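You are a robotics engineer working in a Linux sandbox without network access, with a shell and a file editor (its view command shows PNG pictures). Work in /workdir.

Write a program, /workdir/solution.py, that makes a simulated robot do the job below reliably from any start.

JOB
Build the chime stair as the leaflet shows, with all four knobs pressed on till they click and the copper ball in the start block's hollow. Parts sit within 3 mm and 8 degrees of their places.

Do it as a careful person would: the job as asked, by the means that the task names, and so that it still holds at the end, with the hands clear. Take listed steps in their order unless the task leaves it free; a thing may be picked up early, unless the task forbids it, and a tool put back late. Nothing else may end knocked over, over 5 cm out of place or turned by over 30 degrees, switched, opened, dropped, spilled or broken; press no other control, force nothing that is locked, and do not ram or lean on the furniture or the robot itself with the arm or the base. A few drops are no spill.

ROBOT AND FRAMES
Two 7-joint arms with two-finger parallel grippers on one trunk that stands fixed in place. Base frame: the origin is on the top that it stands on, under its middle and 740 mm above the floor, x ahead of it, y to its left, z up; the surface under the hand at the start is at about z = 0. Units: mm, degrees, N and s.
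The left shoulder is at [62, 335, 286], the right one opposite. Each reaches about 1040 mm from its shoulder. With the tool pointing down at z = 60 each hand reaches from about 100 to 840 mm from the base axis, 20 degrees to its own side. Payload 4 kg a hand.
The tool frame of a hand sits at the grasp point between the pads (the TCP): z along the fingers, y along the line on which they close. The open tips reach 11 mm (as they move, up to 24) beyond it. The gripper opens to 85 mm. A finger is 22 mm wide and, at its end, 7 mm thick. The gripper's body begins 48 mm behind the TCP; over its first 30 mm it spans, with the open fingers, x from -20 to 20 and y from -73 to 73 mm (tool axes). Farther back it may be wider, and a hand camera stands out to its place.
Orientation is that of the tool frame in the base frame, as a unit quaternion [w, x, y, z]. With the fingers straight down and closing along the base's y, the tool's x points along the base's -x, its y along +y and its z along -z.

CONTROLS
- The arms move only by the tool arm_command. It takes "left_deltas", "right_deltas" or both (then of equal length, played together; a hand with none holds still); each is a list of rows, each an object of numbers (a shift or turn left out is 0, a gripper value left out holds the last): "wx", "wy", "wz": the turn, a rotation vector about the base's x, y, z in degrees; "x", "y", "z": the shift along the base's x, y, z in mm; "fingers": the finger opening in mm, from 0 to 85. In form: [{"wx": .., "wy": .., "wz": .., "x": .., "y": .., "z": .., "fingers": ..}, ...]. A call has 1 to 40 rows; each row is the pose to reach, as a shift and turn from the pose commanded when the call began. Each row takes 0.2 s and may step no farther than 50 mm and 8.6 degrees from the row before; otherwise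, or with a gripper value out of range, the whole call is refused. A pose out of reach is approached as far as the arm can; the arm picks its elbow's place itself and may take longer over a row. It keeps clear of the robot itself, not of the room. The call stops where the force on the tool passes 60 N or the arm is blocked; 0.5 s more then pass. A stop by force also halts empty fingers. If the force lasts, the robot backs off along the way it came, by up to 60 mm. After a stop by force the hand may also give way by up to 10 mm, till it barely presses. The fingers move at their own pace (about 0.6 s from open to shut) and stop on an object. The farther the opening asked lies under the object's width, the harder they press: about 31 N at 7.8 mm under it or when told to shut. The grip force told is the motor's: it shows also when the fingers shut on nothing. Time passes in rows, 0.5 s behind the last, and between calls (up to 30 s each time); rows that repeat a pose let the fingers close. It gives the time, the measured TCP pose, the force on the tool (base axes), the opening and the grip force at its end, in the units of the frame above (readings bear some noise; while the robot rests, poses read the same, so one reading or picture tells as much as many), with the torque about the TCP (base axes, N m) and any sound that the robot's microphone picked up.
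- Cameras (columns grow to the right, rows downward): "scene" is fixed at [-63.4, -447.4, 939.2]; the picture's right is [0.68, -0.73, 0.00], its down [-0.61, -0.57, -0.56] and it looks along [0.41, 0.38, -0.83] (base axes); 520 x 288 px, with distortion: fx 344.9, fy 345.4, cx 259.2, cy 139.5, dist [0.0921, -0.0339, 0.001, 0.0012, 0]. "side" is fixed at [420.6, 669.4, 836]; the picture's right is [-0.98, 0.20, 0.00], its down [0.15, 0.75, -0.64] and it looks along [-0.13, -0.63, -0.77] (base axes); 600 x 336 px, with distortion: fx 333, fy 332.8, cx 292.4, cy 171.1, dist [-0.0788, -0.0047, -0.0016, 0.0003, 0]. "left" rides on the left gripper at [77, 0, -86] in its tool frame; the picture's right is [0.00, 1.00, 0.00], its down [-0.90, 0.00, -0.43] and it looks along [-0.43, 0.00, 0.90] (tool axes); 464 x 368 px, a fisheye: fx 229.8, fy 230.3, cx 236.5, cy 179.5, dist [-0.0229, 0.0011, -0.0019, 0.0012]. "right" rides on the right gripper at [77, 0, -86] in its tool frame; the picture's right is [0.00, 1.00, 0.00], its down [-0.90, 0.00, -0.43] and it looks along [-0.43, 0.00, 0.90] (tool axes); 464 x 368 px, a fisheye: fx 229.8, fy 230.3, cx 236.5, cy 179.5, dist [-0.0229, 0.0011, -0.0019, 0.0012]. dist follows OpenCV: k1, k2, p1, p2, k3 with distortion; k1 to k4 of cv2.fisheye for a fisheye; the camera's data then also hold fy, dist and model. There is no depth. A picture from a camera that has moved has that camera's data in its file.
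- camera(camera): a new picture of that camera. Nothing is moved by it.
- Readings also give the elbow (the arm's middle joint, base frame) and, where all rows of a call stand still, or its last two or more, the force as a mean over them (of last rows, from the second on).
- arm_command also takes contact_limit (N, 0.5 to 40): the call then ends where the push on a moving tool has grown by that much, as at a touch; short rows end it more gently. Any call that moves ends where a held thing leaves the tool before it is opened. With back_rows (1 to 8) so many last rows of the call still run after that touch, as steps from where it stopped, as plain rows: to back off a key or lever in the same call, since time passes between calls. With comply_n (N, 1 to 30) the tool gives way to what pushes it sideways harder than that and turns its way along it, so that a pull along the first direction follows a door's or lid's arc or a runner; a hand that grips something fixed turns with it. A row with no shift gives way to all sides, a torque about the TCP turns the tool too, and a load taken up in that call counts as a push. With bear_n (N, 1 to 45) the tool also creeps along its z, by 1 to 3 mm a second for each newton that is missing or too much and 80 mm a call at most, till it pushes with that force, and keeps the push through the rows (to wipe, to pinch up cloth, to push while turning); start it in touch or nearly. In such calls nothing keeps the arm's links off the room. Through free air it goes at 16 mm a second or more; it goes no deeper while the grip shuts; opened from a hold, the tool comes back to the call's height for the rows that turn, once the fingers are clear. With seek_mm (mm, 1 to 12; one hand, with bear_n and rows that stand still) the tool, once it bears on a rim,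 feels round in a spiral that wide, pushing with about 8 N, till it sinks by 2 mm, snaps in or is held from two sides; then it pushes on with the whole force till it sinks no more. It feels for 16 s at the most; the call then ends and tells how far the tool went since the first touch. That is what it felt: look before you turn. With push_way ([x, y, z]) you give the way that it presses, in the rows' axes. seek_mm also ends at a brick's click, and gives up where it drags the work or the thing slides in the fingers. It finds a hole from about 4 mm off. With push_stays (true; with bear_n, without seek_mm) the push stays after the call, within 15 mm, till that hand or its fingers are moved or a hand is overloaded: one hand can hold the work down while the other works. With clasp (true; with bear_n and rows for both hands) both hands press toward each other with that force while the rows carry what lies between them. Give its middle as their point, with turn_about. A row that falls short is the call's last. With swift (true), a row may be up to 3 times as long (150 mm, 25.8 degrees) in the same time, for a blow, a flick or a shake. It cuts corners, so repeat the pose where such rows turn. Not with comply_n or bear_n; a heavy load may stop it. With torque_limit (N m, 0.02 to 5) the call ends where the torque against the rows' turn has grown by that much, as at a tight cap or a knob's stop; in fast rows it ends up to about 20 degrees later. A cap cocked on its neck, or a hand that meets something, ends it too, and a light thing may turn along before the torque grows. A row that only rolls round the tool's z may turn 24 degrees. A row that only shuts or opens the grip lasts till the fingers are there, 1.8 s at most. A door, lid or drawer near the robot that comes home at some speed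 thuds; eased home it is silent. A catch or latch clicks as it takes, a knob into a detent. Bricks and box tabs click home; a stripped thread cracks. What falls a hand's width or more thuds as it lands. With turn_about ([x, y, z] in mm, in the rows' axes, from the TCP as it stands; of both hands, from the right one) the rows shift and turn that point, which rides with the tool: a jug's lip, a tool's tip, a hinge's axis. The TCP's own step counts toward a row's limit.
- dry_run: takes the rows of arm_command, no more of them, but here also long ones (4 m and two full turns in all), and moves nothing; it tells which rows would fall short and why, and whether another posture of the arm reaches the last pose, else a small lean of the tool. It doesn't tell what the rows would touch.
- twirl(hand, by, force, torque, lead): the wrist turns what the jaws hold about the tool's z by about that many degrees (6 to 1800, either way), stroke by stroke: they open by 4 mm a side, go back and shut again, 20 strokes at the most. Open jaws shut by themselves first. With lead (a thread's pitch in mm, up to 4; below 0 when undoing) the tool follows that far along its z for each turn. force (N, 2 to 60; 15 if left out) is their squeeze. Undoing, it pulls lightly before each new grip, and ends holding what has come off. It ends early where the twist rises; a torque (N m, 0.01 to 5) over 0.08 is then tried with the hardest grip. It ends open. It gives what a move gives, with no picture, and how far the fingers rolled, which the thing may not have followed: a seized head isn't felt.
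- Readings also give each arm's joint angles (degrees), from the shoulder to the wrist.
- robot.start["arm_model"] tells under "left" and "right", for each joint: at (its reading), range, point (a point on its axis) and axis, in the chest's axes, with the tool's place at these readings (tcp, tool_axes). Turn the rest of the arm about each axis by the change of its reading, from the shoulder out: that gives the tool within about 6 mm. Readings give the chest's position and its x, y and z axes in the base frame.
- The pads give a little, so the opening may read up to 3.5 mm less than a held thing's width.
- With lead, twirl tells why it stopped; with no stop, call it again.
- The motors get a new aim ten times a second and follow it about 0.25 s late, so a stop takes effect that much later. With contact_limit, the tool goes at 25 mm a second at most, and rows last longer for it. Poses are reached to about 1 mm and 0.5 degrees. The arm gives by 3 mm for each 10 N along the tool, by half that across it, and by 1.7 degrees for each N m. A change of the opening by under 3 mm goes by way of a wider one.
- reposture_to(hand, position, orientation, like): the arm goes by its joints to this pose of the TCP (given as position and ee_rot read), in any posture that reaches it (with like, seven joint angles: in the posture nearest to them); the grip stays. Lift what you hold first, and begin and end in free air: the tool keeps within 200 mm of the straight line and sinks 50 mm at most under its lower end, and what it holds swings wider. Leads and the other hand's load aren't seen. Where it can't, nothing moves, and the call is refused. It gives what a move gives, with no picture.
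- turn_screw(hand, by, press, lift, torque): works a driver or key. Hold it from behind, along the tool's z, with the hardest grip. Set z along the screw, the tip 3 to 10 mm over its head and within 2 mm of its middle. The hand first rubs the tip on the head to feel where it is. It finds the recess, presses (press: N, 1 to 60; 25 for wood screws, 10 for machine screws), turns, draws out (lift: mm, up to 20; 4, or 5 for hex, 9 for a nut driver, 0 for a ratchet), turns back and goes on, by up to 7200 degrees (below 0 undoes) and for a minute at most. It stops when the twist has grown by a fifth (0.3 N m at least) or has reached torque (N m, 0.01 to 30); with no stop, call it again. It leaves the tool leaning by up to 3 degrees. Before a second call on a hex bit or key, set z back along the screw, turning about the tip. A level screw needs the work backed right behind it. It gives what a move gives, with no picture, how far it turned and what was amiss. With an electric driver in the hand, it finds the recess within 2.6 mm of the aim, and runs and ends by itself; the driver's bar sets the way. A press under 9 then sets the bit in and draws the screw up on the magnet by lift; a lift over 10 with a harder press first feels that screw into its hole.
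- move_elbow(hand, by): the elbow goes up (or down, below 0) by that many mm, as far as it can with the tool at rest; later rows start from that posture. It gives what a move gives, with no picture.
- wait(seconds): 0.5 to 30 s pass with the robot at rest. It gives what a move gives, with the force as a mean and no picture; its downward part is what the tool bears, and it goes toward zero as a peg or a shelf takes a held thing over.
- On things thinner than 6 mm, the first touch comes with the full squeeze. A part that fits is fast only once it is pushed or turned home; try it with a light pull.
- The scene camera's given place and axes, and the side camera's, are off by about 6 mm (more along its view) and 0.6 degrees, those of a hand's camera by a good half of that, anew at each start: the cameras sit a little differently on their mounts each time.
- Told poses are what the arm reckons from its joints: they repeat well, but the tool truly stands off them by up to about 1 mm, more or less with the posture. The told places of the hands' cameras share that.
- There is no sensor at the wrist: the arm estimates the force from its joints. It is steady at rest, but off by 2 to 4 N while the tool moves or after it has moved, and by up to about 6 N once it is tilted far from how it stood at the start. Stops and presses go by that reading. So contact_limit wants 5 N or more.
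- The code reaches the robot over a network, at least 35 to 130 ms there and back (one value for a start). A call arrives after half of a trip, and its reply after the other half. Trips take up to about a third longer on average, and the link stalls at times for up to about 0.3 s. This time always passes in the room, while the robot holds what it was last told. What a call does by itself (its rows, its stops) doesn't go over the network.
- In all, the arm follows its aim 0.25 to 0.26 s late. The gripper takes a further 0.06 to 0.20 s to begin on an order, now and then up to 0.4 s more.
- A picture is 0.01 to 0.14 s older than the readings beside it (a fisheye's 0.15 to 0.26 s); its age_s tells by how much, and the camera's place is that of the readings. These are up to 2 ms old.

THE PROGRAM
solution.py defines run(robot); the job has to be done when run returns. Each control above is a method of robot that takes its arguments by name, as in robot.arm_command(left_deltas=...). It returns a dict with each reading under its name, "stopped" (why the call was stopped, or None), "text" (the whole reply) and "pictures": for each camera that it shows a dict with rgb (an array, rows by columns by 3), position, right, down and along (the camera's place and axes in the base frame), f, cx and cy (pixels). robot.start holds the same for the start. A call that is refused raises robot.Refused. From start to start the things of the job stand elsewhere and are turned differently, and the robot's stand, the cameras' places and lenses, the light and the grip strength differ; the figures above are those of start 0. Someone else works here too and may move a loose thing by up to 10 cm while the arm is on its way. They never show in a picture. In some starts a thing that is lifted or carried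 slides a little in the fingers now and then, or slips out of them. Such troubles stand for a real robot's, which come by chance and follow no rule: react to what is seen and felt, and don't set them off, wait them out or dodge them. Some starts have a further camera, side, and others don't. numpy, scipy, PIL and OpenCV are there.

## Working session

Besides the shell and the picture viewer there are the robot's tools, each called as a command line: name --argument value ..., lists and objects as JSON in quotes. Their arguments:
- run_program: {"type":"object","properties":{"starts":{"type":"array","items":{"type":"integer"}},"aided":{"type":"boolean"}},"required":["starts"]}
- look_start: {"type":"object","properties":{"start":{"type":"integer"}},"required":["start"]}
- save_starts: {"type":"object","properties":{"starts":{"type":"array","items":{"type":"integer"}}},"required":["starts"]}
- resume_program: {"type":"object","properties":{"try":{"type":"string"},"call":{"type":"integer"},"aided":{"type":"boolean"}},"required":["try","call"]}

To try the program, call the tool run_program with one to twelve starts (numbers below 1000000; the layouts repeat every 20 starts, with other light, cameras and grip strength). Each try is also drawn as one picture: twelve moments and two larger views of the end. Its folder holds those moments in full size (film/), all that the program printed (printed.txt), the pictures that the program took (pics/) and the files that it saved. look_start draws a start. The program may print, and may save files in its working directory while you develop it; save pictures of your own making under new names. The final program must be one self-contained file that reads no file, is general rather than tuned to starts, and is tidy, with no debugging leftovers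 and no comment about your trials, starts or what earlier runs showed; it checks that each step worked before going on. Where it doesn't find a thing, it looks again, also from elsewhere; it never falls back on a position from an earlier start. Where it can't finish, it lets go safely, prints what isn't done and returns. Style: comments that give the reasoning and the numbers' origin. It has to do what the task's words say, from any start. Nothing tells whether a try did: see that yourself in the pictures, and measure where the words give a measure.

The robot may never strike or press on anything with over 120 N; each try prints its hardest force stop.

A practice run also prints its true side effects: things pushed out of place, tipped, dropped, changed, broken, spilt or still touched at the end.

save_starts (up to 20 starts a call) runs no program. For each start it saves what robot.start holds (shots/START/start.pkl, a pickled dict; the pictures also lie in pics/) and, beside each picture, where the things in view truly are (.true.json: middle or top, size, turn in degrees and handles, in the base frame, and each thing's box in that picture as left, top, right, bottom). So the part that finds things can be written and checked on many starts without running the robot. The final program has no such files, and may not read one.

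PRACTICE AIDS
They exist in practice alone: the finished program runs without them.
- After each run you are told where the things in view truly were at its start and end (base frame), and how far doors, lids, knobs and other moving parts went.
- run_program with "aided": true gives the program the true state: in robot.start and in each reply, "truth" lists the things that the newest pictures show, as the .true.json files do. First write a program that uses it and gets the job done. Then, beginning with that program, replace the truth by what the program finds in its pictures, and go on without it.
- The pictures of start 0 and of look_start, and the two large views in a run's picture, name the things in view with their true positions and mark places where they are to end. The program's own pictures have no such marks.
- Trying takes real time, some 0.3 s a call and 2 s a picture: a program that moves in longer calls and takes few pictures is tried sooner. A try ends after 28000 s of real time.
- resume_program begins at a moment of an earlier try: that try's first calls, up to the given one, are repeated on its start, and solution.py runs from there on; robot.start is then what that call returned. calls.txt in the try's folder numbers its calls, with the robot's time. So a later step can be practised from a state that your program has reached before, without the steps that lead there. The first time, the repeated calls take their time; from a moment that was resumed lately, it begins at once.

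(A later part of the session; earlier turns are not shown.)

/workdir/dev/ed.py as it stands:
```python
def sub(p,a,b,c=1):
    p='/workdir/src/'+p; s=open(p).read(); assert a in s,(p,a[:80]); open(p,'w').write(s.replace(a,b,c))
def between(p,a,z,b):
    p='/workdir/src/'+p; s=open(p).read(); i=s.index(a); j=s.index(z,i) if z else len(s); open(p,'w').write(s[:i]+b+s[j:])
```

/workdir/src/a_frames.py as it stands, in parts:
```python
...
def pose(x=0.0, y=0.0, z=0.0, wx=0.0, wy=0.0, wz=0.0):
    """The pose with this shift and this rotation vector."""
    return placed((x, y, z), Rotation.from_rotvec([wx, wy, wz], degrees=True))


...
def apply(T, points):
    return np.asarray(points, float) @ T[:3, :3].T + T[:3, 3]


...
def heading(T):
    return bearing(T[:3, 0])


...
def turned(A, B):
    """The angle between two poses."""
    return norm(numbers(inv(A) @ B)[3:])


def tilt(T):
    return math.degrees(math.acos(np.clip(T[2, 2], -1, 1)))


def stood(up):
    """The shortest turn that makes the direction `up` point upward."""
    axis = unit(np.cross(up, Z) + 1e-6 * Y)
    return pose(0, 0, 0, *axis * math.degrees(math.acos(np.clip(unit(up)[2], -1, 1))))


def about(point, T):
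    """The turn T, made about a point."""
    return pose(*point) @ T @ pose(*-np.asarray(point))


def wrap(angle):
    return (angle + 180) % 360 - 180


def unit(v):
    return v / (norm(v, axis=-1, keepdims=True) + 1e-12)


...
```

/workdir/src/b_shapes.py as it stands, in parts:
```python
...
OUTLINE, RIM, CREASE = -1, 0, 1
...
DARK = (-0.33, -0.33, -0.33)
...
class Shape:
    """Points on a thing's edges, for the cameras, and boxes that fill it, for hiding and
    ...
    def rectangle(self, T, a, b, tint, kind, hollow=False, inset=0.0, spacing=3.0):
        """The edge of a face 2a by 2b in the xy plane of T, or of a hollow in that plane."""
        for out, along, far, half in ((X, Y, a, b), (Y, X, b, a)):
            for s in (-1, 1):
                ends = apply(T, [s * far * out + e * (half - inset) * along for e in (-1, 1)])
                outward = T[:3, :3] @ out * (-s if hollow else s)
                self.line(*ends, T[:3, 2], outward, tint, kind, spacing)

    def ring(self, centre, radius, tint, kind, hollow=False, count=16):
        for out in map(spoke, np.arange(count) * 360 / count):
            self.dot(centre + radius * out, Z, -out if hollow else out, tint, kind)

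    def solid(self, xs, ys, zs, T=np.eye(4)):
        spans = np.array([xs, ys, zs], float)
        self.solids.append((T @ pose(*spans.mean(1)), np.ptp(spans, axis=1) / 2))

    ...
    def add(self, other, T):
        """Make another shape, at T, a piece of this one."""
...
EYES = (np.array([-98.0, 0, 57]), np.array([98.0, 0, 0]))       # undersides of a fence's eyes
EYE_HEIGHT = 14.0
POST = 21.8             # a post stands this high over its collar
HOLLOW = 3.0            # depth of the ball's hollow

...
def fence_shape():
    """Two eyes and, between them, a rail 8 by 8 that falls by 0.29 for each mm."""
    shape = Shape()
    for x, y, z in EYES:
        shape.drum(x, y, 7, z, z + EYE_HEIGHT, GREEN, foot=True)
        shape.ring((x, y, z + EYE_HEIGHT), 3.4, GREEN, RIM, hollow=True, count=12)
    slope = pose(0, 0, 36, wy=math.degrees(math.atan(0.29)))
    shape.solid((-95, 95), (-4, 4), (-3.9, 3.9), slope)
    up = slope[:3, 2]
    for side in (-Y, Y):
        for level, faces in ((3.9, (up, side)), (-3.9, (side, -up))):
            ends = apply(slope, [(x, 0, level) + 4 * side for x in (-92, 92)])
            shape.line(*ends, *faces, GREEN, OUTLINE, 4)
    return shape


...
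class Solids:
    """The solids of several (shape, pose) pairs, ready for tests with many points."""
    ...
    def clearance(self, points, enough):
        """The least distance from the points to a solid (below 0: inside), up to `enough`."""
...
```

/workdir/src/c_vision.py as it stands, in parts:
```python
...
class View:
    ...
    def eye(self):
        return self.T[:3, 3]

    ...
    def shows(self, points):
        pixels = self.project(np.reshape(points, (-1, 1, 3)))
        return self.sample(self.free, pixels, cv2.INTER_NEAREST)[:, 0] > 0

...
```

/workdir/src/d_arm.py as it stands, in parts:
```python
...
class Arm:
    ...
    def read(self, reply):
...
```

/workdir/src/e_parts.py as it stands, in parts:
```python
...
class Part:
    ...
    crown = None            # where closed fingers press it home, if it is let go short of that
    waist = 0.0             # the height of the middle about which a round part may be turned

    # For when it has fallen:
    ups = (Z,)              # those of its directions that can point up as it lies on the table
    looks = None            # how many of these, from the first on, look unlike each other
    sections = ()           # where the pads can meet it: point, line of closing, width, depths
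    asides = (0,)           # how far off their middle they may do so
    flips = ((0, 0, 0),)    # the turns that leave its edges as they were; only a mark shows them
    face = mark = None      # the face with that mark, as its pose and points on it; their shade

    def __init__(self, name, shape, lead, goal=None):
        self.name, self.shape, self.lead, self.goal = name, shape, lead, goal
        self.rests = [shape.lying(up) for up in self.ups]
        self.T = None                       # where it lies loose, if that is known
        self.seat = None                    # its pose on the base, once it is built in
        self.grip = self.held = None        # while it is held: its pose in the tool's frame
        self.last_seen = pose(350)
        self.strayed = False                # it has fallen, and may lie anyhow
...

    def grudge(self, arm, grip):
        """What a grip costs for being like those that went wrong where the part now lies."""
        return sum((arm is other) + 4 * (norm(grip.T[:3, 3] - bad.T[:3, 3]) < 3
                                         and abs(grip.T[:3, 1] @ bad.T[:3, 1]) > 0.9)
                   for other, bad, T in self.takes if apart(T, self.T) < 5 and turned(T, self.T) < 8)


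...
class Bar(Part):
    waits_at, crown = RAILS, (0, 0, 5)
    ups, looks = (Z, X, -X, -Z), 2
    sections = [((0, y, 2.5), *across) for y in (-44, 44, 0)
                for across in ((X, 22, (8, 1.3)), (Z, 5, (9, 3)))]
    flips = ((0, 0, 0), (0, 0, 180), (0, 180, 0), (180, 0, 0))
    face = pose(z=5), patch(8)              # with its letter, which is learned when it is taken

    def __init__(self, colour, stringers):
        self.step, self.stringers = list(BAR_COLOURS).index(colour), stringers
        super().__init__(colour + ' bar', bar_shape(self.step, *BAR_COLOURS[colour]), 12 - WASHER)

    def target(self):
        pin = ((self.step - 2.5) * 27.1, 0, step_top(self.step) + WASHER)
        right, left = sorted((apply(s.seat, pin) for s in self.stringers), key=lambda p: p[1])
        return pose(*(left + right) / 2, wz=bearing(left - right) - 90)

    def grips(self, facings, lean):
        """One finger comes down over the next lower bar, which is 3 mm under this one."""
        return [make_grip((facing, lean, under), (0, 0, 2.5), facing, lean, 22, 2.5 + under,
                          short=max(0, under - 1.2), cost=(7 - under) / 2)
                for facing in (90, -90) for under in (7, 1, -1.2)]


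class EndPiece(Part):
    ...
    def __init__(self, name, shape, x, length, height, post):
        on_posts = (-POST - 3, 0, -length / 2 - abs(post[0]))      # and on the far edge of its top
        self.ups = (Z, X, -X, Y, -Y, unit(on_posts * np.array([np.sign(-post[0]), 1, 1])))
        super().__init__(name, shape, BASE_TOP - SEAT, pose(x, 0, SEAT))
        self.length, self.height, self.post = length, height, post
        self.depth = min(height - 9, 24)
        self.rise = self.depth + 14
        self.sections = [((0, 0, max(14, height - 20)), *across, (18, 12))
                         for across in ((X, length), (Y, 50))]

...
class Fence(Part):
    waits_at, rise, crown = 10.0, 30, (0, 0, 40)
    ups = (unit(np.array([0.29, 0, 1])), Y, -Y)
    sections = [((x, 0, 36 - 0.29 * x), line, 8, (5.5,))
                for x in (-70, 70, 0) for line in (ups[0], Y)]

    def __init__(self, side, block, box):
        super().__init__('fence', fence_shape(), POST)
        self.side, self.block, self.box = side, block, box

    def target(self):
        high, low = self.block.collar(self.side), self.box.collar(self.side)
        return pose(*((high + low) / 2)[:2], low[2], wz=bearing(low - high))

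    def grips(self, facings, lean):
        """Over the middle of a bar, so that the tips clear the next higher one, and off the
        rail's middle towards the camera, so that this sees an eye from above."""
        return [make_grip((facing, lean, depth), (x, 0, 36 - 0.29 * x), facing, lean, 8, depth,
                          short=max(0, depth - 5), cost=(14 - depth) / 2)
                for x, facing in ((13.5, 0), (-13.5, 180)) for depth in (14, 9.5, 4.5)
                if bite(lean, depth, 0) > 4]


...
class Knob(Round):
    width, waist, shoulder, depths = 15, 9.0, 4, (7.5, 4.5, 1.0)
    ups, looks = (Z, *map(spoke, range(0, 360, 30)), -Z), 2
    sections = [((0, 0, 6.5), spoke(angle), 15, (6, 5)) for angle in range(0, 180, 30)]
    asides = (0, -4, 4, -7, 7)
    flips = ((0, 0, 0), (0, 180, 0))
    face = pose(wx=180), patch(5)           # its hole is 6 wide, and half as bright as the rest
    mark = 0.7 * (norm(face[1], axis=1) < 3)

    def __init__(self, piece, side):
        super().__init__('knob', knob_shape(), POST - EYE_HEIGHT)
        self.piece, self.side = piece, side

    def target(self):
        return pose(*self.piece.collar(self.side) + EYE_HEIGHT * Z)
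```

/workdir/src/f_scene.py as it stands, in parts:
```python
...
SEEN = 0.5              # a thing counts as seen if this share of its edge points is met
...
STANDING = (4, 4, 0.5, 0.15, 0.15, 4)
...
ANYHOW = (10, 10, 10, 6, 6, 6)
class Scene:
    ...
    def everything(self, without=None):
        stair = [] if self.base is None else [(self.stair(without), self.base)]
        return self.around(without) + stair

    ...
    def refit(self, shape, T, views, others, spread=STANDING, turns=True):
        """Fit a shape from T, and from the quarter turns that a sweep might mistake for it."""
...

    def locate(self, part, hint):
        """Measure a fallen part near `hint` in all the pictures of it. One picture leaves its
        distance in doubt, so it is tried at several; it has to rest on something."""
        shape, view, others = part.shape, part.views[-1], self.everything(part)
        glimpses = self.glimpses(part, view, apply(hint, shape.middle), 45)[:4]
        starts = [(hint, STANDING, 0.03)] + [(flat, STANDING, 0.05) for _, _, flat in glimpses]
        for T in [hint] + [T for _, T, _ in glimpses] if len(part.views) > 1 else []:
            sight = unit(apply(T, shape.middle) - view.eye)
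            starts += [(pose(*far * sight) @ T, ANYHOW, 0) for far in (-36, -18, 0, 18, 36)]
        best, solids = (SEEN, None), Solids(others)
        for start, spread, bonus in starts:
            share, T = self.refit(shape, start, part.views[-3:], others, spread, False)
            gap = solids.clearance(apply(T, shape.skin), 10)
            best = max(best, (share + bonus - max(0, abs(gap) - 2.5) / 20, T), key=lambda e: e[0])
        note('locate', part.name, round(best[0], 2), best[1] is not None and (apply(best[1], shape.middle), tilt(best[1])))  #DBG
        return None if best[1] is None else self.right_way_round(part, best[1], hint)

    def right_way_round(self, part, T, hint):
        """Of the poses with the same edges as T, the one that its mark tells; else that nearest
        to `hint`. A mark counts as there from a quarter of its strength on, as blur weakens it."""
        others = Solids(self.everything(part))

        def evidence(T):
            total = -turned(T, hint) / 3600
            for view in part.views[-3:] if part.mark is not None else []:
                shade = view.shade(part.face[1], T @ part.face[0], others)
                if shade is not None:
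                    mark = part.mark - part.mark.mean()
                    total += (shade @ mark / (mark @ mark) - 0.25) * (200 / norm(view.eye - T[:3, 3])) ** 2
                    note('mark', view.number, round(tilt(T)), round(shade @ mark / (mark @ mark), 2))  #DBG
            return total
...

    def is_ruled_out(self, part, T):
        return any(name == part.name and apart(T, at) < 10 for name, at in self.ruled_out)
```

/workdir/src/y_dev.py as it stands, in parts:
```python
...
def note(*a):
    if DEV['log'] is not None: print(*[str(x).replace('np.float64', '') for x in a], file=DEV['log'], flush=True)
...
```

```bash
cd /workdir; cat src/y_dev.py dev/t.py dev/t_fall.py dev/drops.py dev/x_drop.py dev/build.py dev/ed.py dev/brief.py dev/lg.py dev/t_plan.py
```

```text
# ================= development hooks (not part of the final program)
import time, pickle, os, traceback, copy
np.set_printoptions(suppress=True, linewidth=250, precision=2)
DEV = dict(log=None, calls=0, t0=time.time(), n=0, time=0, offline=False)
def note(*a):
    if DEV['log'] is not None: print(*[str(x).replace('np.float64', '') for x in a], file=DEV['log'], flush=True)
def log(arm, r):
    DEV['time'] = r['time_s']
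    extra = [l for l in r['text'].split('\n') if l and not l.startswith(('time_s', 'left_', 'right_', 'chest', 'stopped in row'))]
    extra = [l for l in extra if 'joints allow' not in l]
    note('   #%d t%.0f/%.0f' % (DEV['calls'], r['time_s'], time.time() - DEV['t0']), arm.side[0], arm.T[:3, 3].round(1), 'F', arm.force.round(1), 'gap', arm.gap, 'q', np.round(r[arm.side + '_joint angles']).astype(int), 'STOP ' + r['stopped'][:90] if r.get('stopped') else '', ' | '.join(extra)[:330] if DEV['calls'] else '')
def keep(view, arm, picture):
    DEV['n'] += 1; view.number = DEV['n']; view.raw = dict(picture=dict(picture), tcp=arm.T[:3, 3].copy(), gap=arm.gap, side=arm.side)
    view.raw['picture'] = {k: np.array(v) if k == 'rgb' else v for k, v in picture.items()}
    note('   view', view.number)
    pickle.dump(dict(view.raw, mount=arm.mount.T, truth=DEV.get('truth')), open('view_%03d.pkl' % view.number, 'wb'))
def shown(view, placed, others):
    if DEV['log'] is not None and not DEV['offline']:
        flat = lambda L: [(s.edges if e else None, s.solids, getattr(s, 'radius', 0), s.convex, T) for (s, T), e in L]
        pickle.dump(dict(placed=flat((p, 1) for p in placed), others=flat((p, 0) for p in others)), open('shown_%03d.pkl' % view.number, 'wb'))
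def state_of(b):
    s = b.scene; flat = lambda L: [(sh.solids, T) for sh, T in L]
    return dict(base=s.base, corner=s.corner, fixtures=flat(s.fixtures), trays=flat(s.trays), ruled_out=s.ruled_out, mounts=[a.mount.T for a in b.arms], busy=b.busy and b.busy.side,
                parts=[{k: v for k, v in vars(p).items() if isinstance(v, (np.ndarray, int, float, bool, type(None)))} for p in s.parts], calls=DEV['calls'], n=DEV['n'])
def restore(b, d):
    s = b.scene
    def shape(solids): sh = Shape(); sh.solids = solids; return sh
    s.base, s.corner, s.ruled_out = d['base'], d['corner'], d['ruled_out']
    s.fixtures, s.trays = ([(shape(a), T) for a, T in d[k]] for k in ('fixtures', 'trays'))
    for a, T in zip(b.arms, d['mounts']): a.mount = Guess(T, [.3] * 3 + [.05] * 3)
    for p, v in zip(s.parts, d['parts']): vars(p).update({k: v[k] for k in ('T', 'seat', 'last_seen')})
    b.busy = {'left': b.left, 'right': b.right, None: None}[d['busy']]; DEV['calls'] = d['calls']; DEV['n'] = d['n']
def look_round(b, part):
    x, y = part.last_seen[:2, 3]; note('look_round', x, y)
    try:
        b.view_from(x, y, b.view_from(x, y))
    except Trouble as t: note('look_round failed', t)
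Builder.look_round = look_round
class Enough(Exception): pass
def checkpoint(b, part):
    k = b.scene.parts.index(part); note('=====', k, part.name, 'call', DEV['calls'], 't', DEV['time'])
    pickle.dump(state_of(b), open('state_%02d.pkl' % k, 'wb'))
    if k >= CONFIG.get('until', 99): raise Enough()
class Counting:
    def __init__(s, r): s.r = r; s.start = r.start; s.Refused = r.Refused
    def __getattr__(s, n):
        def f(**k):
            DEV['calls'] += 1; r = getattr(s.r, n)(**k)
            if n == 'camera' and 'truth' in r: DEV['truth'] = r['truth']
            return r
        return f
_run = run
def run(robot):
    DEV['log'] = open('log.txt', 'w')
    try:
        if 'state' in CONFIG:
            def survey(b):
                t, d = min(CONFIG['state'], key=lambda e: abs(e[0] - robot.start['time_s'])); note('resumed', t, robot.start['time_s']); restore(b, pickle.loads(d))
            Builder.survey = survey
        _run(Counting(robot))
    except Enough: pass
    except Exception:
        note(traceback.format_exc()); print(traceback.format_exc()[-600:])
    note('END', DEV['time'], time.time() - DEV['t0']); DEV['log'].close()

import sys,glob,json,time,pickle; sys.path.insert(0,'/workdir/dev')
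for f in sorted(glob.glob('/workdir/src/[a-y]_*.py')): exec(compile(open(f).read(),f,'exec'))
CONFIG={}
from PIL import Image
from truths import truth
np.set_printoptions(suppress=True,linewidth=180,precision=2)
def loadpic(f):
    d=json.load(open(f[:-4]+'.json')); d['rgb']=np.array(Image.open(f).convert('RGB')); return d
def save(a,name='a',k=1):
    im=Image.fromarray(np.clip(a,0,255).astype(np.uint8))
    if k!=1: im=im.resize((int(im.width*k),int(im.height*k)),Image.LANCZOS)
    im.save('/workdir/pics/'+name+'.png')
def mont(ims,cols):
    H=max(i.shape[0] for i in ims); W=max(i.shape[1] for i in ims); rows=(len(ims)+cols-1)//cols
    M=np.zeros((H*rows,W*cols,3),np.uint8)
    for k,i in enumerate(ims): M[(k//cols)*H:(k//cols)*H+i.shape[0],(k%cols)*W:(k%cols)*W+i.shape[1]]=np.clip(i,0,255)
    return M
def toolpose(rep,side):
    q=rep[side+'_ee_rot']; T=np.eye(4); T[:3,:3]=Rotation.from_quat([*q[1:],q[0]]).as_matrix(); T[:3,3]=rep[side+'_position']; return T
def views(run,mounts=None,gap=85):
    import re,os
    fs=[f for f in sorted(glob.glob(f'/workdir/runs/{run}/pics/*.png')) if not f.split('/')[-1].startswith('000_') and f.endswith(('left.png','right.png'))]
    mounts=mounts or {s:Guess(np.eye(4),[4]*3+[.5]*3) for s in ('left','right')}; out=[]; P=[]
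    if run[:3] in ('005','006'):
        num=lambda t:np.array([float(x) for x in t.split()])
        for l in open(f'/workdir/runs/{run}/log.txt'):
            m=re.match(r'(.) (post|to \[(.*?)\]) err \[(.*?)\]',l)
            if m: P.append((num(m[3]) if m[3] else np.array([370,230 if m[1]=='l' else -230,260]))+num(m[4]))
        P=[P[k] for k in [0,1,2,3,4,5,6,8,10,11,12,13,15]]
    for i,f in enumerate(fs):
        p=loadpic(f); s=f.split('_')[-1][:-4]; A=np.array([p['right'],p['down'],p['along']]).T
        v=View(p,P[i] if P else p['position']-A@CAMERA[:3,:3].T@CAMERA[:3,3],mounts[s],gap); v.side=s; v.file=f; out.append(v)
    return out
def calviews(s):
    cal=pickle.load(open('/workdir/dev/cal.pkl','rb'))[s]
    return views(SURVEY[s] if s else '003_start0',{k:Guess(cal[i],[.3]*3+[.05]*3) for i,k in enumerate(('left','right'))}),cal
def rgb_of(v): return np.sqrt(v.light*255).round().astype(np.uint8)
def overlay(v,placed,k=3,pad=12,reach=1.5,others=(),crop=True,mask=False):
    pts=[]
    for i,(sh,T) in enumerate(placed):
        P,n,o,w=v.find_edges(sh,T,Solids([*others,*placed[:i],*placed[i+1:]]),reach); pts+=list(zip(v.project(P),o,w))
    uv=np.array([p[0] for p in pts]).reshape(-1,2)
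    lo,hi=(np.clip(uv.min(0)-pad,0,[463,367]).astype(int),np.clip(uv.max(0)+pad,0,[464,368]).astype(int)) if crop and len(uv) else (np.array([0,0]),np.array([464,368]))
    im=rgb_of(v)
    if mask: im[(cv2.morphologyEx(v.free,cv2.MORPH_GRADIENT,np.ones((2,2),np.uint8))>0)]=(255,255,0)
    if k<0: k=-k/max(hi-lo)
    im=cv2.resize(im[lo[1]:hi[1],lo[0]:hi[0]],None,fx=k,fy=k,interpolation=cv2.INTER_CUBIC)
    for p,o,w in pts: cv2.circle(im,tuple(np.round((p-lo+.5)*k-.5).astype(int).tolist()),1,(0,0,255) if w<.25 else (0,255,255) if abs(o)<.7 else (255,0,0),-1)
    return im
def grid(v,T,u0,u1,v0,v1,k=6,tick=10):
    u,w=np.meshgrid(np.arange(u0,u1,1/k),np.arange(v1,v0,-1/k)); im=v.sample(rgb_of(v),v.project(apply(T,np.dstack([u,w,0*u]))),cv2.INTER_CUBIC); ov=im.copy()
    for a in range(int(np.ceil(u0/tick))*tick,int(u1)+1,tick): cv2.line(ov,(int((a-u0)*k),0),(int((a-u0)*k),9999),(0,255,255)); cv2.putText(im,str(a),(int((a-u0)*k)+1,10),0,.35,(255,0,0))
    for a in range(int(np.ceil(v0/tick))*tick,int(v1)+1,tick): cv2.line(ov,(0,int((v1-a)*k)),(9999,int((v1-a)*k)),(0,255,255)); cv2.putText(im,str(a),(1,int((v1-a)*k)-2),0,.35,(255,0,0))
    return (im*.8+ov*.2).astype(np.uint8)
SURVEY={int(r.split('start')[1]):r.split('/')[-1] for r in glob.glob('/workdir/runs/00[56]_*')}
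def rv(run,n):
    d=pickle.load(open(f'/workdir/runs/{run}/view_{n:03d}.pkl','rb')); v=View(d['picture'],d['tcp'],Guess(d['mount'],[.3]*3+[.05]*3),d['gap']); v.side=d['side']; v.number=n; return v
def rshown(run,n):
    d=pickle.load(open(f'/workdir/runs/{run}/shown_{n:03d}.pkl','rb')); out=[]
    for key in ('placed','others'):
        L=[]
        for e,so,r,c,T in d[key]:
            s=Sphere(r,COPPER) if r else Shape(convex=c); s.solids=so
            if e is not None: s.edges=e
            L.append((s,T))
        out.append(L)
    return out
def show(run,ns,cols=2,k=1.4,crop=False,raw=False):
    import os; ims=[]
    for n in ns:
        v=rv(run,n)
        if not raw and os.path.exists(f'/workdir/runs/{run}/shown_{n:03d}.pkl'):
            P,O=rshown(run,n); im=overlay(v,P,k=k,others=O,crop=crop)
        else: im=cv2.resize(rgb_of(v),None,fx=abs(k) if k>0 else 1,fy=abs(k) if k>0 else 1,interpolation=cv2.INTER_CUBIC)
        cv2.putText(im,str(n),(4,16),0,.6,(255,0,255),2); ims.append(im)
    save(mont(ims,cols))
exec(open('/workdir/dev/t.py').read())
from drops import drops
class Fake:
    def __init__(s): s.start=pickle.load(open('/workdir/shots/0/start.pkl','rb'))
def builder(run,k):
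    b=Builder(Fake()); restore(b,pickle.load(open(f'/workdir/runs/{run}/state_{k:02d}.pkl','rb'))); return b
cases=[(d['run'],0,d['k'],d['views'],d['truth']) for d in drops()]
cases+=[('011_start23',8,8,[61,62],None),('011_start30',8,8,[57,58],None),('011_start25',12,12,[80,79],None),('011_start28',2,2,[24,25],None),('011_start23',6,6,[44,45],None)]
if __name__=='__main__':
  ims=[]; DEV['offline']=True
  if 'v' in sys.argv: DEV['log']=sys.stdout
  for i,(run,st,k,ns,t) in enumerate(cases):
    if [a for a in sys.argv[1:] if a.isdigit()] and str(i) not in sys.argv: continue
    b=builder(run,st); sc=b.scene; p=sc.parts[k]; V=[rv(run,n) for n in ns]; t0=time.time()
    if p.face and p.mark is None:
        n=ns[0]-(1 if run[:3]=='012' else 2); p.mark=rv(run,n).shade(p.face[1],rshown(run,n)[0][0][1]@p.face[0],Solids([]))
    p.last_seen=p.T; p.T=None
    G=sc.glimpses(p,V[0],V[0].tool[:2,3],240); out='%d %s %s glimpses %s'%(i,run,p.name,[round(float(g[0]),2) for g in G[:3]]); T=G[0][1]
    for n in range(2,len(V)+1):
        p.views=V[:n]; T=sc.locate(p,T)
        if T is None: out+=' LOST'; break
        out+=' -> %s tilt %.0f'%(apply(T,p.shape.middle).round(),tilt(T))
    print(out,t and (t['centre'],t['tilt']),'%.0fs'%(time.time()-t0),flush=True)
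    if T is not None: ims.append(overlay(V[-1],[(p.shape,T)],k=-210,others=sc.everything(p)))
  save(mont(ims,6))
import re,glob,pickle,numpy as np
def drops(pat='012'):
    out=[]
    for f in sorted(glob.glob(f'/workdir/runs/{pat}_*/log.txt')):
        run=f.split('/')[-2]; cur=None
        for l in open(f):
            if l.startswith('====='): cur=None; name=' '.join(l.split()[2:-4])
            if l.startswith('DROP'): cur=dict(run=run,k=int(l.split()[1]),name=name,at=np.array([float(x) for x in l.split('[')[1].split(']')[0].split()]),views=[]); out.append(cur)
            if cur and l.strip().startswith('view'): cur['views'].append(int(l.split()[1]))
    for d in out:
        key={'knob':'knob','start block':'block','end box':'box','ball':'ball','fence':'fence','stringer':'stringer'}.get(d['name'],d['name'].split()[0]+' chime')
        ts=[t for n in d['views'] for t in pickle.load(open(f"/workdir/runs/{d['run']}/view_{n:03d}.pkl",'rb')).get('truth') or [] if key in t['name']]
        d['truth']=min(ts,key=lambda t:np.linalg.norm(np.array(t['centre'][:2])-d['at'][:2])) if ts else None
    return out
if __name__=='__main__':
    for d in drops():
        t=d['truth']; print(d['run'],d['name'],d['views'],d['at'][:3].round(),t and (t['centre'],t['yaw'],t['tilt']),t and round(np.linalg.norm(np.array(t['centre'][:2])-d['at'][:2])))
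def drop_test(b):
    s = b.scene; b.survey(); rng = np.random.default_rng(int(abs(s.base[0, 3]) * 1000) % 99991)
    pickle.dump(state_of(b), open('state_00.pkl', 'wb'))
    for k in [13, int(rng.integers(2, 8)), 14, int(rng.choice([8, 9])), int(rng.choice([0, 11])), 15, 10]:
        part = s.parts[k]; note('=====', k, part.name, 'call', DEV['calls'], 't', DEV['time'])
        try:
            if part.T is None: continue
            takes = b.ways(part, part.T, LEANS)
            if not takes: continue
            (arm, _), (cost, grip) = min(takes.items(), key=lambda t: t[1][0])
            stops = b.stops(part)[-150:]; T0 = part.T
            b.take(Plan(cost, arm, grip, grip), part)
            solids = b.obstacles(arm); goal = None
            for _ in range(300):
                S = stops[rng.integers(len(stops))]
                tilt = 0 if k == 10 else rng.uniform(50, 85)
                a = rng.choice([0, 90, 180, 270]) + rng.normal(0, 8)
                if isinstance(part, (Stringer, Fence)): a = rng.choice([0, 180]) + rng.normal(0, 8)
                if isinstance(part, Bar): a = rng.choice([90, 270]) + rng.normal(0, 8)
                T = S @ pose(0, 0, 0, *tilt * spoke(a)) @ grip.T
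                sk = np.vstack([hand_shape(85).skin, apply(part.held, part.shape.skin)])
                T = raised(T, rng.uniform(22, 70) - apply(T, sk)[:, 2].min())
                if b.room(arm, T, 85, solids, 15) >= 15: goal = T; break
            if goal is None: b.put_back(); continue
            b.travel(arm, goal); at = arm.T @ part.held; note('DROP', k, numbers(at))
            arm.load = None; arm.fingers(min(85, grip.width + 30)); arm.move(raised(arm.T, 100))
            x, y = at[:2, 3]
            v = b.view_from(x, y); b.view_from(x, y, v)
            if isinstance(part, (Knob, Bar)): b.view_from(x, y, height=150)
            sh = Shape(); r = 20 if isinstance(part, Round) else 50; sh.solid((-r, r), (-r, r), (0, 15 if isinstance(part, (Round, Bar, Stringer, Fence)) else 50)); s.fixtures.append((sh, pose(x, y)))
            pickle.dump(state_of(b), open('state_%02d.pkl' % (k + 20), 'wb'))
        except Trouble as t:
            note('TROUBLE', part.name, t)
            try:
                if part.strayed and part.T is None: b.look_round(part)
                b.put_back()
            except Trouble as t: note('TROUBLE', t)
Builder.build = drop_test
import sys,glob,re
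args=dict(a.split('=') for a in sys.argv[1:] if '=' in a); final='final' in sys.argv
src=''.join(open(f).read() for f in sorted(glob.glob('/workdir/src/[a-x]_*.py')))
if final: src=''.join(l for l in src.splitlines(True) if '#DBG' not in l)
else:
    cfg={}
    if 'until' in args: cfg['until']=int(args['until'])
    if 'state' in args:      # state=RUN:K,RUN:K
        cfg['state']=[]
        for a in args['state'].split(','):
            r,k=a.split(':'); l=[l for l in open(f'/workdir/runs/{r}/log.txt') if l.startswith('===== %s '%k)][0].split()
            print(r,'call',l[-3],'t',l[-1]); cfg['state'].append((float(l[-1]),open(f'/workdir/runs/{r}/state_{int(k):02d}.pkl','rb').read()))
    src+=open('/workdir/src/y_dev.py').read()+'CONFIG = %r\n'%cfg
    if 'extra' in args: src+=open(args['extra']).read()
compile(src,'s','exec'); open('/workdir/solution.py','w').write(src); print(len(src.splitlines()),'lines')
def sub(p,a,b,c=1):
    p='/workdir/src/'+p; s=open(p).read(); assert a in s,(p,a[:80]); open(p,'w').write(s.replace(a,b,c))
def between(p,a,z,b):
    p='/workdir/src/'+p; s=open(p).read(); i=s.index(a); j=s.index(z,i) if z else len(s); open(p,'w').write(s[:i]+b+s[j:])
import sys,re,glob
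def n(s): return [float(x) for x in s.split()]
runs=[r.split('/')[-1] for a in sys.argv[1:] if a!='-q' for r in sorted(glob.glob('/workdir/runs/'+a+('*' if '_' not in a else '')),key=lambda r:int(r.split('start')[-1]))]
for run in runs:
    out=''
    for l in open(f'/workdir/runs/{run}/log.txt'):
        B=[x for x in re.findall(r'\[([-\d. e]+)\]',l)]; w=l.split()
        sh=lambda: re.search(r' (-?\d\.\d+|0) ',l)[1].lstrip('0')
        if l.startswith('====='): out+='\n'+w[1]+' '+w[2][:6]
        elif l.startswith('calibrated'): out+=' cal%.2f'%float(w[1])
        elif l.startswith('plan'): out+=' '+('L' if ' left ' in l else 'R')+('' if l.strip().endswith('None') else '(detour)')
        elif l.startswith('sight'): out+=' s'+sh()
        elif l.startswith('stair else'): out+=' E'+sh()
        elif l.startswith('stair'): out+=' w'+sh()
        elif l.startswith('line_up'):
            ld=n(B[0]); out+='/'+sh()+('<SLID %.1f,%.1f,%.1f r%.1f>'%(*ld[:3],ld[4]) if max(abs(x) for x in ld[:3])>1.5 or abs(ld[4])>2 else '')
        elif l.startswith('aligned'): end=float(w[-1])
        elif l.startswith('descended'): o=n(B[0]); out+=' D%.1f'%(o[2]-end)
        elif l.startswith(('sought','pressed')): o=n(B[0]); out+=' %s%.1f'%(w[0][:4].upper(),o[2])
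        elif l.startswith('felt'): out+=' F%.1f'%n(B[0])[2]
        elif l.startswith('inspect'): out+='/i'+sh()
        elif l.startswith('ball at'): out+=' ball'+sh()
        elif l.startswith('TROUBLE'): out+=' !'+l[8:].strip()[-30:]+'!'
        elif l.startswith('END'): out+=' END %.0f/%.0f'%(float(w[1]),float(w[2]))
        elif l.startswith('Traceback'): out+=' !TRACEBACK!'
        if 'left the tool' in l: out+=' <LEFT TOOL>'
        if re.search('heard',l): out+=' <'+l.split('heard:')[1].strip()[:14]+'>'
    L=out.split('\n')
    if '-q' in sys.argv: L=[l for i,l in enumerate(L) if i==0 or re.search(r'!|SLID|LEFT|thud| E\.|detour|D.*D[-\d]|END',l)]
    print(run,'\n   '.join(L))
import sys,re
f=sys.argv[1]; f=f if '/' in f else '/workdir/runs/%s/log.txt'%f
a=int(sys.argv[2]) if len(sys.argv)>2 else 0; b=int(sys.argv[3]) if len(sys.argv)>3 else a; mode=sys.argv[4] if len(sys.argv)>4 else 's'
k=-1
for l in open(f):
    l=l.rstrip()
    if l.startswith('====='): k=int(l.split()[1])
    if not a<=k<=b: continue
    l=re.sub(r' +',' ',l).replace('[ ','[').replace(' ]',']').replace('stopped in row','row').replace('the force on the tool changed by as much as was asked','LIMIT')
    if mode=='s' and (l.startswith(('cmd',' view','swing')) or l.startswith(' #') and 'STOP' not in l and len(l.split(']')[-1])<3): continue
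    if mode=='m': l=re.sub(r'q \[.*?\]','',l)
    print(l[:int(sys.argv[5]) if len(sys.argv)>5 else 230])
exec(open('/workdir/dev/t.py').read())
class Fake:
    def __init__(s,k): s.start=pickle.load(open(f'/workdir/shots/{k}/start.pkl','rb'))
def setup(k):
    b=Builder(Fake(k)); sc=b.scene; T=truth(k); used=[]
    at=lambda t,z:pose(*t['centre'][:2],z,wz=t['yaw'])
    get=lambda n:[t for t in T if n in t['name']]
    sc.base=at(get('base')[0],0); f=get('fence'); mid=pose(*(np.array(f[0]['centre'][:2])+f[1]['centre'][:2])/2,wz=f[0]['yaw'])
    sc.trays.append((tray_shape(143,148.5,DARK),mid@pose(0,-89.5))); y0={8:50,18:50}.get(k,f[0]['centre'][1]+310); x0=683 if k in(5,6,8,18) else 733
    sc.corner=pose(x0,y0-633); sc.fixtures+=[(walls_shape(),sc.corner)]
    cal=pickle.load(open('/workdir/dev/cal.pkl','rb')); sc.fixtures.append((leaflet_shape(),levelled(cal[k][3],0) if k in cal else pose(x0-195,y0)))
    s=get('stringer'); sc.trays.append((pale_tray_shape(),pose(*(np.array(s[0]['centre'][:2])+s[1]['centre'][:2])/2,wz=s[0]['yaw'])@pose(0,-88.5)))
    for p in sc.parts:
        for t in get(p.name.replace(' bar',' chime')):
            if not any(t is u for u in used):
                used.append(t); p.T=at(t,p.waits_at or sc.floor(at(t,0)))
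                if isinstance(p,Fence): sc.fixtures.append((fence_stand_shape(),p.T))
                break
    return b
if __name__=='__main__':
  for k in [int(a) for a in sys.argv[1:]]:
    b=setup(k); out=[]; t0=time.time()
    for p in b.scene.parts:
        if p.T is not None:
            t=time.time(); tag=''
            try:
                pl,T=b.plan(p); b.busy=pl.arm
                if T is not None: tag='D(%d,%d)'%tuple(T[:2,3])
            except Trouble as e: out.append(p.name+' FAIL '+str(e)); pl=None
            if pl:
                lean=round(math.degrees(math.acos(np.clip(-pl.take.T[2,2],-1,1))))
                if tag or pl.cost>3.5 or lean and not isinstance(p,Bar): out.append('%s %s%.0f%s%s%s%s'%(p.name,pl.arm.side[0],pl.cost,' lean%d'%lean if lean else '',pl.take.tag if isinstance(p,Round) else '',tag,' %.0fs'%(time.time()-t) if time.time()-t>3 else ''))
        p.takes=[(None,None,p.T)]; p.seat=p.target(); p.T=None
    print(k,'%.0fs'%(time.time()-t0),' | '.join(out),flush=True)
```

```bash
cd /workdir; cat > /tmp/e5.py <<'EOF'
exec(open('/workdir/dev/ed.py').read())
sub('b_shapes.py',"EYE_HEIGHT = 14.0\n","EYE_HEIGHT = 14.0\nRAIL_UP = unit(np.array([0.29, 0, 1]))      # a fence's rail falls by 0.29 for each mm\n")
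sub('e_parts.py',"ups = (unit(np.array([0.29, 0, 1])), Y, -Y)","ups = (RAIL_UP, Y, -Y)")
sub('e_parts.py',"for line in (ups[0], Y)]","for line in (RAIL_UP, Y)]")
EOF
python3 /tmp/e5.py; python3 dev/drops.py; time python3 dev/t_fall.py
```

```text
012_start12 knob [13, 14, 15] [474. -80.  78.] ([528.0, -113.0, 7.0], 105.0, 90) 63
012_start12 green bar [18, 19, 20] [ 625. -430.   85.] ([626.0, -487.0, 3.0], -72.0, 180) 57
012_start12 knob [23, 24, 25] [ 350. -530.   40.] ([431.0, -577.0, 7.0], -150.0, 180) 93
012_start12 start block [28, 29] [ 600. -304.   75.] ([560.0, -308.0, 22.0], 103.0, 90) 40
012_start14 knob [13, 14, 15] [474. -10.  97.] ([473.0, -36.0, 7.0], -112.0, 180) 26
012_start14 orange bar [18, 19, 20] [600. 265.  81.] ([621.0, 274.0, 3.0], 121.0, 180) 23
012_start14 knob [23, 24, 25] [400.  90.  63.] ([431.0, 35.0, 7.0], -72.0, 90) 63
012_start15 knob [13, 14, 15] [ 350. -430.   70.] ([303.0, -329.0, 11.0], 129.0, 0) 112
012_start15 yellow bar [18, 19, 20] [ 625. -305.  116.] ([633.0, -315.0, 11.0], 81.0, 90) 13
012_start15 knob [23, 24, 25] [ 600. -155.   68.] ([642.0, -158.0, 7.0], -72.0, 90) 43
012_start15 start block [28, 29] [ 224. -431.   77.] ([234.0, -425.0, 53.0], -135.0, 0) 11
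012_start17 knob [13, 14, 15] [551. 140.  94.] ([509.0, 252.0, 7.0], -174.0, 90) 119
012_start17 knob [20, 21, 22] [ 425. -610.   44.] ([486.0, -602.0, 7.0], 13.0, 90) 61
012_start17 start block [25, 26] [ 625. -485.   57.] ([579.0, -518.0, 25.0], 137.0, 90) 57
012_start18 knob [13, 14, 15] [450. -84. 106.] ([381.0, -105.0, 7.0], -99.0, 0) 72
012_start18 purple bar [18, 19, 20] [574. 340.  77.] ([575.0, 338.0, 3.0], 122.0, 0) 2
012_start18 knob [30, 31, 32] [224. -86.  69.] ([309.0, -45.0, 7.0], 126.0, 0) 94
012_start19 knob [13, 14, 15] [475.  16.  78.] ([484.0, -45.0, 7.0], -91.0, 90) 61
012_start19 knob [20, 21, 22] [ 350. -611.   87.] ([257.0, -526.0, 11.0], -21.0, 0) 126
0 012_start12 knob glimpses [0.72, 0.57, 0.55] -> [ 528. -113.    8.] tilt 5 -> [ 528. -113.    8.] tilt 5 ([528.0, -113.0, 7.0], 90) 2s
1 012_start12 green bar glimpses [0.92, 0.92, 0.86] -> [ 626. -487.    3.] tilt 180 -> [ 626. -487.    3.] tilt 180 ([626.0, -487.0, 3.0], 180) 3s
2 012_start12 knob glimpses [0.8, 0.8, 0.8] -> [ 431. -577.    7.] tilt 180 -> [ 431. -577.    7.] tilt 180 ([431.0, -577.0, 7.0], 180) 2s
3 012_start12 start block glimpses [0.68, 0.57, 0.55] -> [ 559. -308.   22.] tilt 90 ([560.0, -308.0, 22.0], 90) 7s
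4 012_start14 knob glimpses [0.75, 0.6, 0.58] -> [473. -36.   6.] tilt 180 -> [473. -36.   6.] tilt 180 ([473.0, -36.0, 7.0], 180) 2s
5 012_start14 orange bar glimpses [0.91, 0.91, 0.91] -> [620. 275.   6.] tilt 171 -> [620. 275.   6.] tilt 171 ([621.0, 274.0, 3.0], 180) 3s
6 012_start14 knob glimpses [0.78, 0.72, 0.68] -> [473. -36.   7.] tilt 174 -> [473. -36.   6.] tilt 180 ([431.0, 35.0, 7.0], 90) 2s
7 012_start15 knob glimpses [0.8, 0.8, 0.75] -> [ 223. -382.    8.] tilt 176 -> [ 222. -382.    7.] tilt 180 ([303.0, -329.0, 11.0], 0) 2s
8 012_start15 yellow bar glimpses [0.82, 0.77, 0.76] -> [ 632. -316.   15.] tilt 85 -> [ 633. -314.    8.] tilt 84 ([633.0, -315.0, 11.0], 90) 3s
9 012_start15 knob glimpses [0.77, 0.76, 0.75] -> [ 642. -157.    8.] tilt 89 -> [ 642. -157.    7.] tilt 90 ([642.0, -158.0, 7.0], 90) 2s
10 012_start15 start block glimpses [0.72, 0.63, 0.56] -> [ 234. -426.   52.] tilt 0 ([234.0, -425.0, 53.0], 0) 7s
11 012_start17 knob glimpses [0.57, 0.57, 0.55] -> [509. 251.   8.] tilt 86 -> [509. 250.   8.] tilt 86 ([509.0, 252.0, 7.0], 90) 2s
12 012_start17 knob glimpses [0.78, 0.77, 0.76] -> [ 486. -602.    8.] tilt 90 -> [ 486. -602.    8.] tilt 90 ([486.0, -602.0, 7.0], 90) 2s
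13 012_start17 start block glimpses [0.75, 0.61, 0.6] -> [ 598. -498.   26.] tilt 90 ([579.0, -518.0, 25.0], 90) 8s
14 012_start18 knob glimpses [0.75, 0.73, 0.72] -> [ 382. -104.    7.] tilt 0 -> [ 382. -104.    7.] tilt 0 ([381.0, -105.0, 7.0], 0) 2s
15 012_start18 purple bar glimpses [0.92, 0.92, 0.91] -> [576. 338.   5.] tilt 6 -> [576. 338.   3.] tilt 0 ([575.0, 338.0, 3.0], 0) 3s
16 012_start18 knob glimpses [0.56, 0.55, 0.5] -> [310. -43.   7.] tilt 0 -> [310. -43.   7.] tilt 0 ([309.0, -45.0, 7.0], 0) 2s
17 012_start19 knob glimpses [0.78, 0.78, 0.72] -> [485. -44.   8.] tilt 90 -> [485. -44.   8.] tilt 90 ([484.0, -45.0, 7.0], 90) 2s
18 012_start19 knob glimpses [0.8, 0.7, 0.62] -> [ 243. -562.    7.] tilt 90 -> [ 257. -525.   10.] tilt 11 ([257.0, -526.0, 11.0], 0) 2s
19 011_start23 start block glimpses [0.83, 0.63, 0.62] -> [486.  62.  22.] tilt 90 None 8s
20 011_start30 start block glimpses [0.88, 0.88, 0.87] -> [260.  34.  33.] tilt 92 None 8s
21 011_start25 fence glimpses [0.86, 0.81, 0.79] -> [ 402. -206.   14.] tilt 18 None 3s
22 011_start28 purple bar glimpses [0.72, 0.67, 0.6] -> [227. 381.  22.] tilt 93 None 2s
23 011_start23 orange bar glimpses [0.31, 0.31, 0.24] LOST None 2s
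real	1m19.272s
user	1m17.354s
sys	0m1.842s
```

View /workdir/pics/a.png

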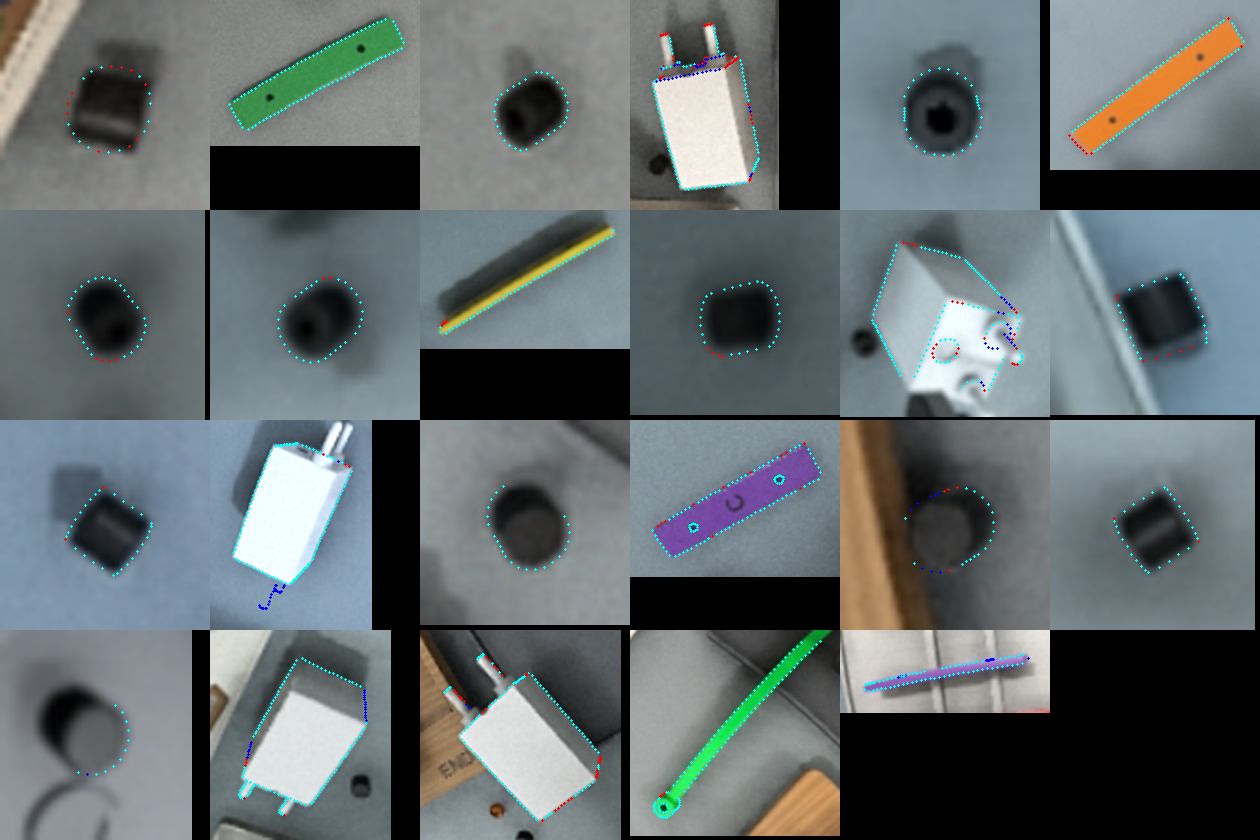

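```bash
cd /workdir; cat > /tmp/e6.py <<'EOF'
exec(open('/workdir/dev/ed.py').read())
sub('a_frames.py','''def about(point, T):
    """The turn T, made about a point."""
    return pose(*point) @ T @ pose(*-np.asarray(point))
''','''def turns_about(point, *vectors):
    """No turn, and the turns by these rotation vectors about a point."""
    return [pose(*point, *vector) @ pose(*-np.array(point)) for vector in [(0, 0, 0), *vectors]]
''')
sub('b_shapes.py','''    for s in (-1, 1):
        shape.ring((0, s * (35.35 - (k - 2.5) * 2.305), 5), 2.55, DARK, RIM, count=12)
    return shape
''','''    holes = Shape()
    for s in (-1, 1):
        holes.ring((0, s * (35.35 - (k - 2.5) * 2.305), 0), 2.55, DARK, RIM, count=12)
    for face in (pose(z=5), pose(wy=180)):
        shape.add(holes, face)
    return shape
''')
sub('b_shapes.py','''    """Two eyes and, between them, a rail 8 by 8 that falls by 0.29 for each mm."""''','''    """Two eyes and, between them, a rail 8 by 8."""''')
sub('b_shapes.py','''    slope = pose(0, 0, 36, wy=math.degrees(math.atan(0.29)))
    shape.solid((-95, 95), (-4, 4), (-3.9, 3.9), slope)
    up = slope[:3, 2]
    for side in (-Y, Y):
        for level, faces in ((3.9, (up, side)), (-3.9, (side, -up))):''','''    slope = pose(z=36) @ inv(stood(RAIL_UP))
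    shape.solid((-95, 95), (-4, 4), (-3.9, 3.9), slope)
    for side in (-Y, Y):
        for level, faces in ((3.9, (RAIL_UP, side)), (-3.9, (side, -RAIL_UP))):''')
sub('e_parts.py','''    flips = ((0, 0, 0),)    # the turns that leave its edges as they were; only a mark shows them
    face = mark = None      # the face with that mark, as its pose and points on it; their shade
''','''    flips = [np.eye(4)]     # the turns that leave most or all of its edges as they were
    face = mark = None      # a face with a mark: its pose and points on it; how dark these are
''')
sub('e_parts.py','''    flips = ((0, 0, 0), (0, 0, 180), (0, 180, 0), (180, 0, 0))
''','''    flips = turns_about((0, 0, 2.5), 180 * X, 180 * Y, 180 * Z)
''')
sub('e_parts.py','''        self.rise = self.depth + 14
''','''        self.rise = self.depth + 14
        self.flips = turns_about((0, 0, height / 2), 180 * X, 180 * Y, 180 * Z, 90 * Z, -90 * Z)
''')
sub('e_parts.py','''for line in (RAIL_UP, Y)]
''','''for line in (RAIL_UP, Y)]
    flips = turns_about((0, 0, 35.75), 180 * Y)
''')
sub('e_parts.py','''    flips = ((0, 0, 0), (0, 180, 0))
''','''    flips = turns_about((0, 0, 6.5), 180 * Y)
''')
between('f_scene.py','    def locate(','    def is_ruled_out','''    def locate(self, part, hint):
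        """Measure a fallen part near `hint` in the last three pictures of it; None if they don't
        show it. It has to rest on something, and most likely lies flat. If it doesn't, the
        picture leaves its distance in doubt, so that is tried in steps."""
        shape, views, others = part.shape, part.views[-3:], self.everything(part)
        solids = Solids(others)

        def trial(start, spread, bonus=0.0):
            share, T = self.refit(shape, start, views, others, spread, False)
            gap = solids.clearance(apply(T, shape.skin), 10)
            return share + bonus - max(0, abs(gap) - 2.5) / 20, T, spread

        glimpses = self.glimpses(part, views[-1], apply(hint, shape.middle), 45)
        trials = [trial(hint, STANDING, 0.03)]
        trials += [trial(flat, STANDING, 0.05) for _, _, flat in glimpses[:12]]
        for T in [hint] + [T for _, T, _ in glimpses[:4]] if len(views) > 1 else []:
            sight = unit(apply(T, shape.middle) - views[-1].eye)
            trials += [trial(pose(*far * sight) @ T, ANYHOW) for far in range(-36, 37, 18)]
        share, T, spread = max(trials, key=first)
        note('locate', part.name, round(share, 2), apply(T, shape.middle), round(tilt(T)), spread)  #DBG
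        if share < SEEN:
            return None
        trials = [trial(T @ flip, spread) for flip in part.flips]
        note('flips', [(round(s, 2), round(part.evidence(T, solids), 2), round(tilt(T))) for s, T, _ in trials])  #DBG
        T = max(trials, key=lambda entry: entry[0] + part.evidence(entry[1], solids))[1]
        if not shape.period and T[:3, 2] @ hint[:3, 2] > 0.85:      # its spin doesn't show
            T = T @ pose(wz=heading(inv(T) @ hint))
        return T

''')
sub('e_parts.py','''    def grudge(self, arm, grip):''','''    def evidence(self, T, solids):
        """What speaks for a pose besides its edges: a little, that it was last seen like that;
        much, that its mark shows. Blur weakens a mark, so a quarter of its strength counts."""
        total = -turned(T, self.last_seen) / 4500
        for view in self.views[-3:] if self.mark is not None else []:
            shade = view.shade(self.face[1], T @ self.face[0], solids)
            if shade is not None:
                mark = self.mark - self.mark.mean()
                total += (shade @ mark / (mark @ mark) - 0.25) * (200 / norm(view.eye - T[:3, 3])) ** 2
        return total

    def grudge(self, arm, grip):''')
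sub('a_frames.py','''def wrap(angle):''','''def first(entry):
    return entry[0]


def wrap(angle):''')
EOF
python3 /tmp/e6.py; grep -n "first" src/*.py | grep -v '"""' | head -30
```

```text
src/a_frames.py:89:def first(entry):
src/e_parts.py:42:    looks = None            # how many of these, from the first on, look unlike each other
src/f_scene.py:5:# How far off a guess may be: for a first find, for a thing on a known floor, and for the base.
src/f_scene.py:143:        share, T, spread = max(trials, key=first)
src/g_job.py:70:        first, last = arm.posture(start), arm.posture(end)
src/g_job.py:73:        if first is None:
src/g_job.py:76:        middle, ways = arm.links((first + last) / 2)[2], []
src/g_job.py:80:            if via is None or abs(via[6] - (first[6] + last[6]) / 2) > 90:
src/g_job.py:82:            poses = [start, *track([first, via, last], 12)[1:-1], end]
src/g_job.py:134:        first = views[self.left] + views[self.right]
src/g_job.py:137:            found = scene.find(shape, first, 0, scene.fixtures, ROUGH, **where)
```

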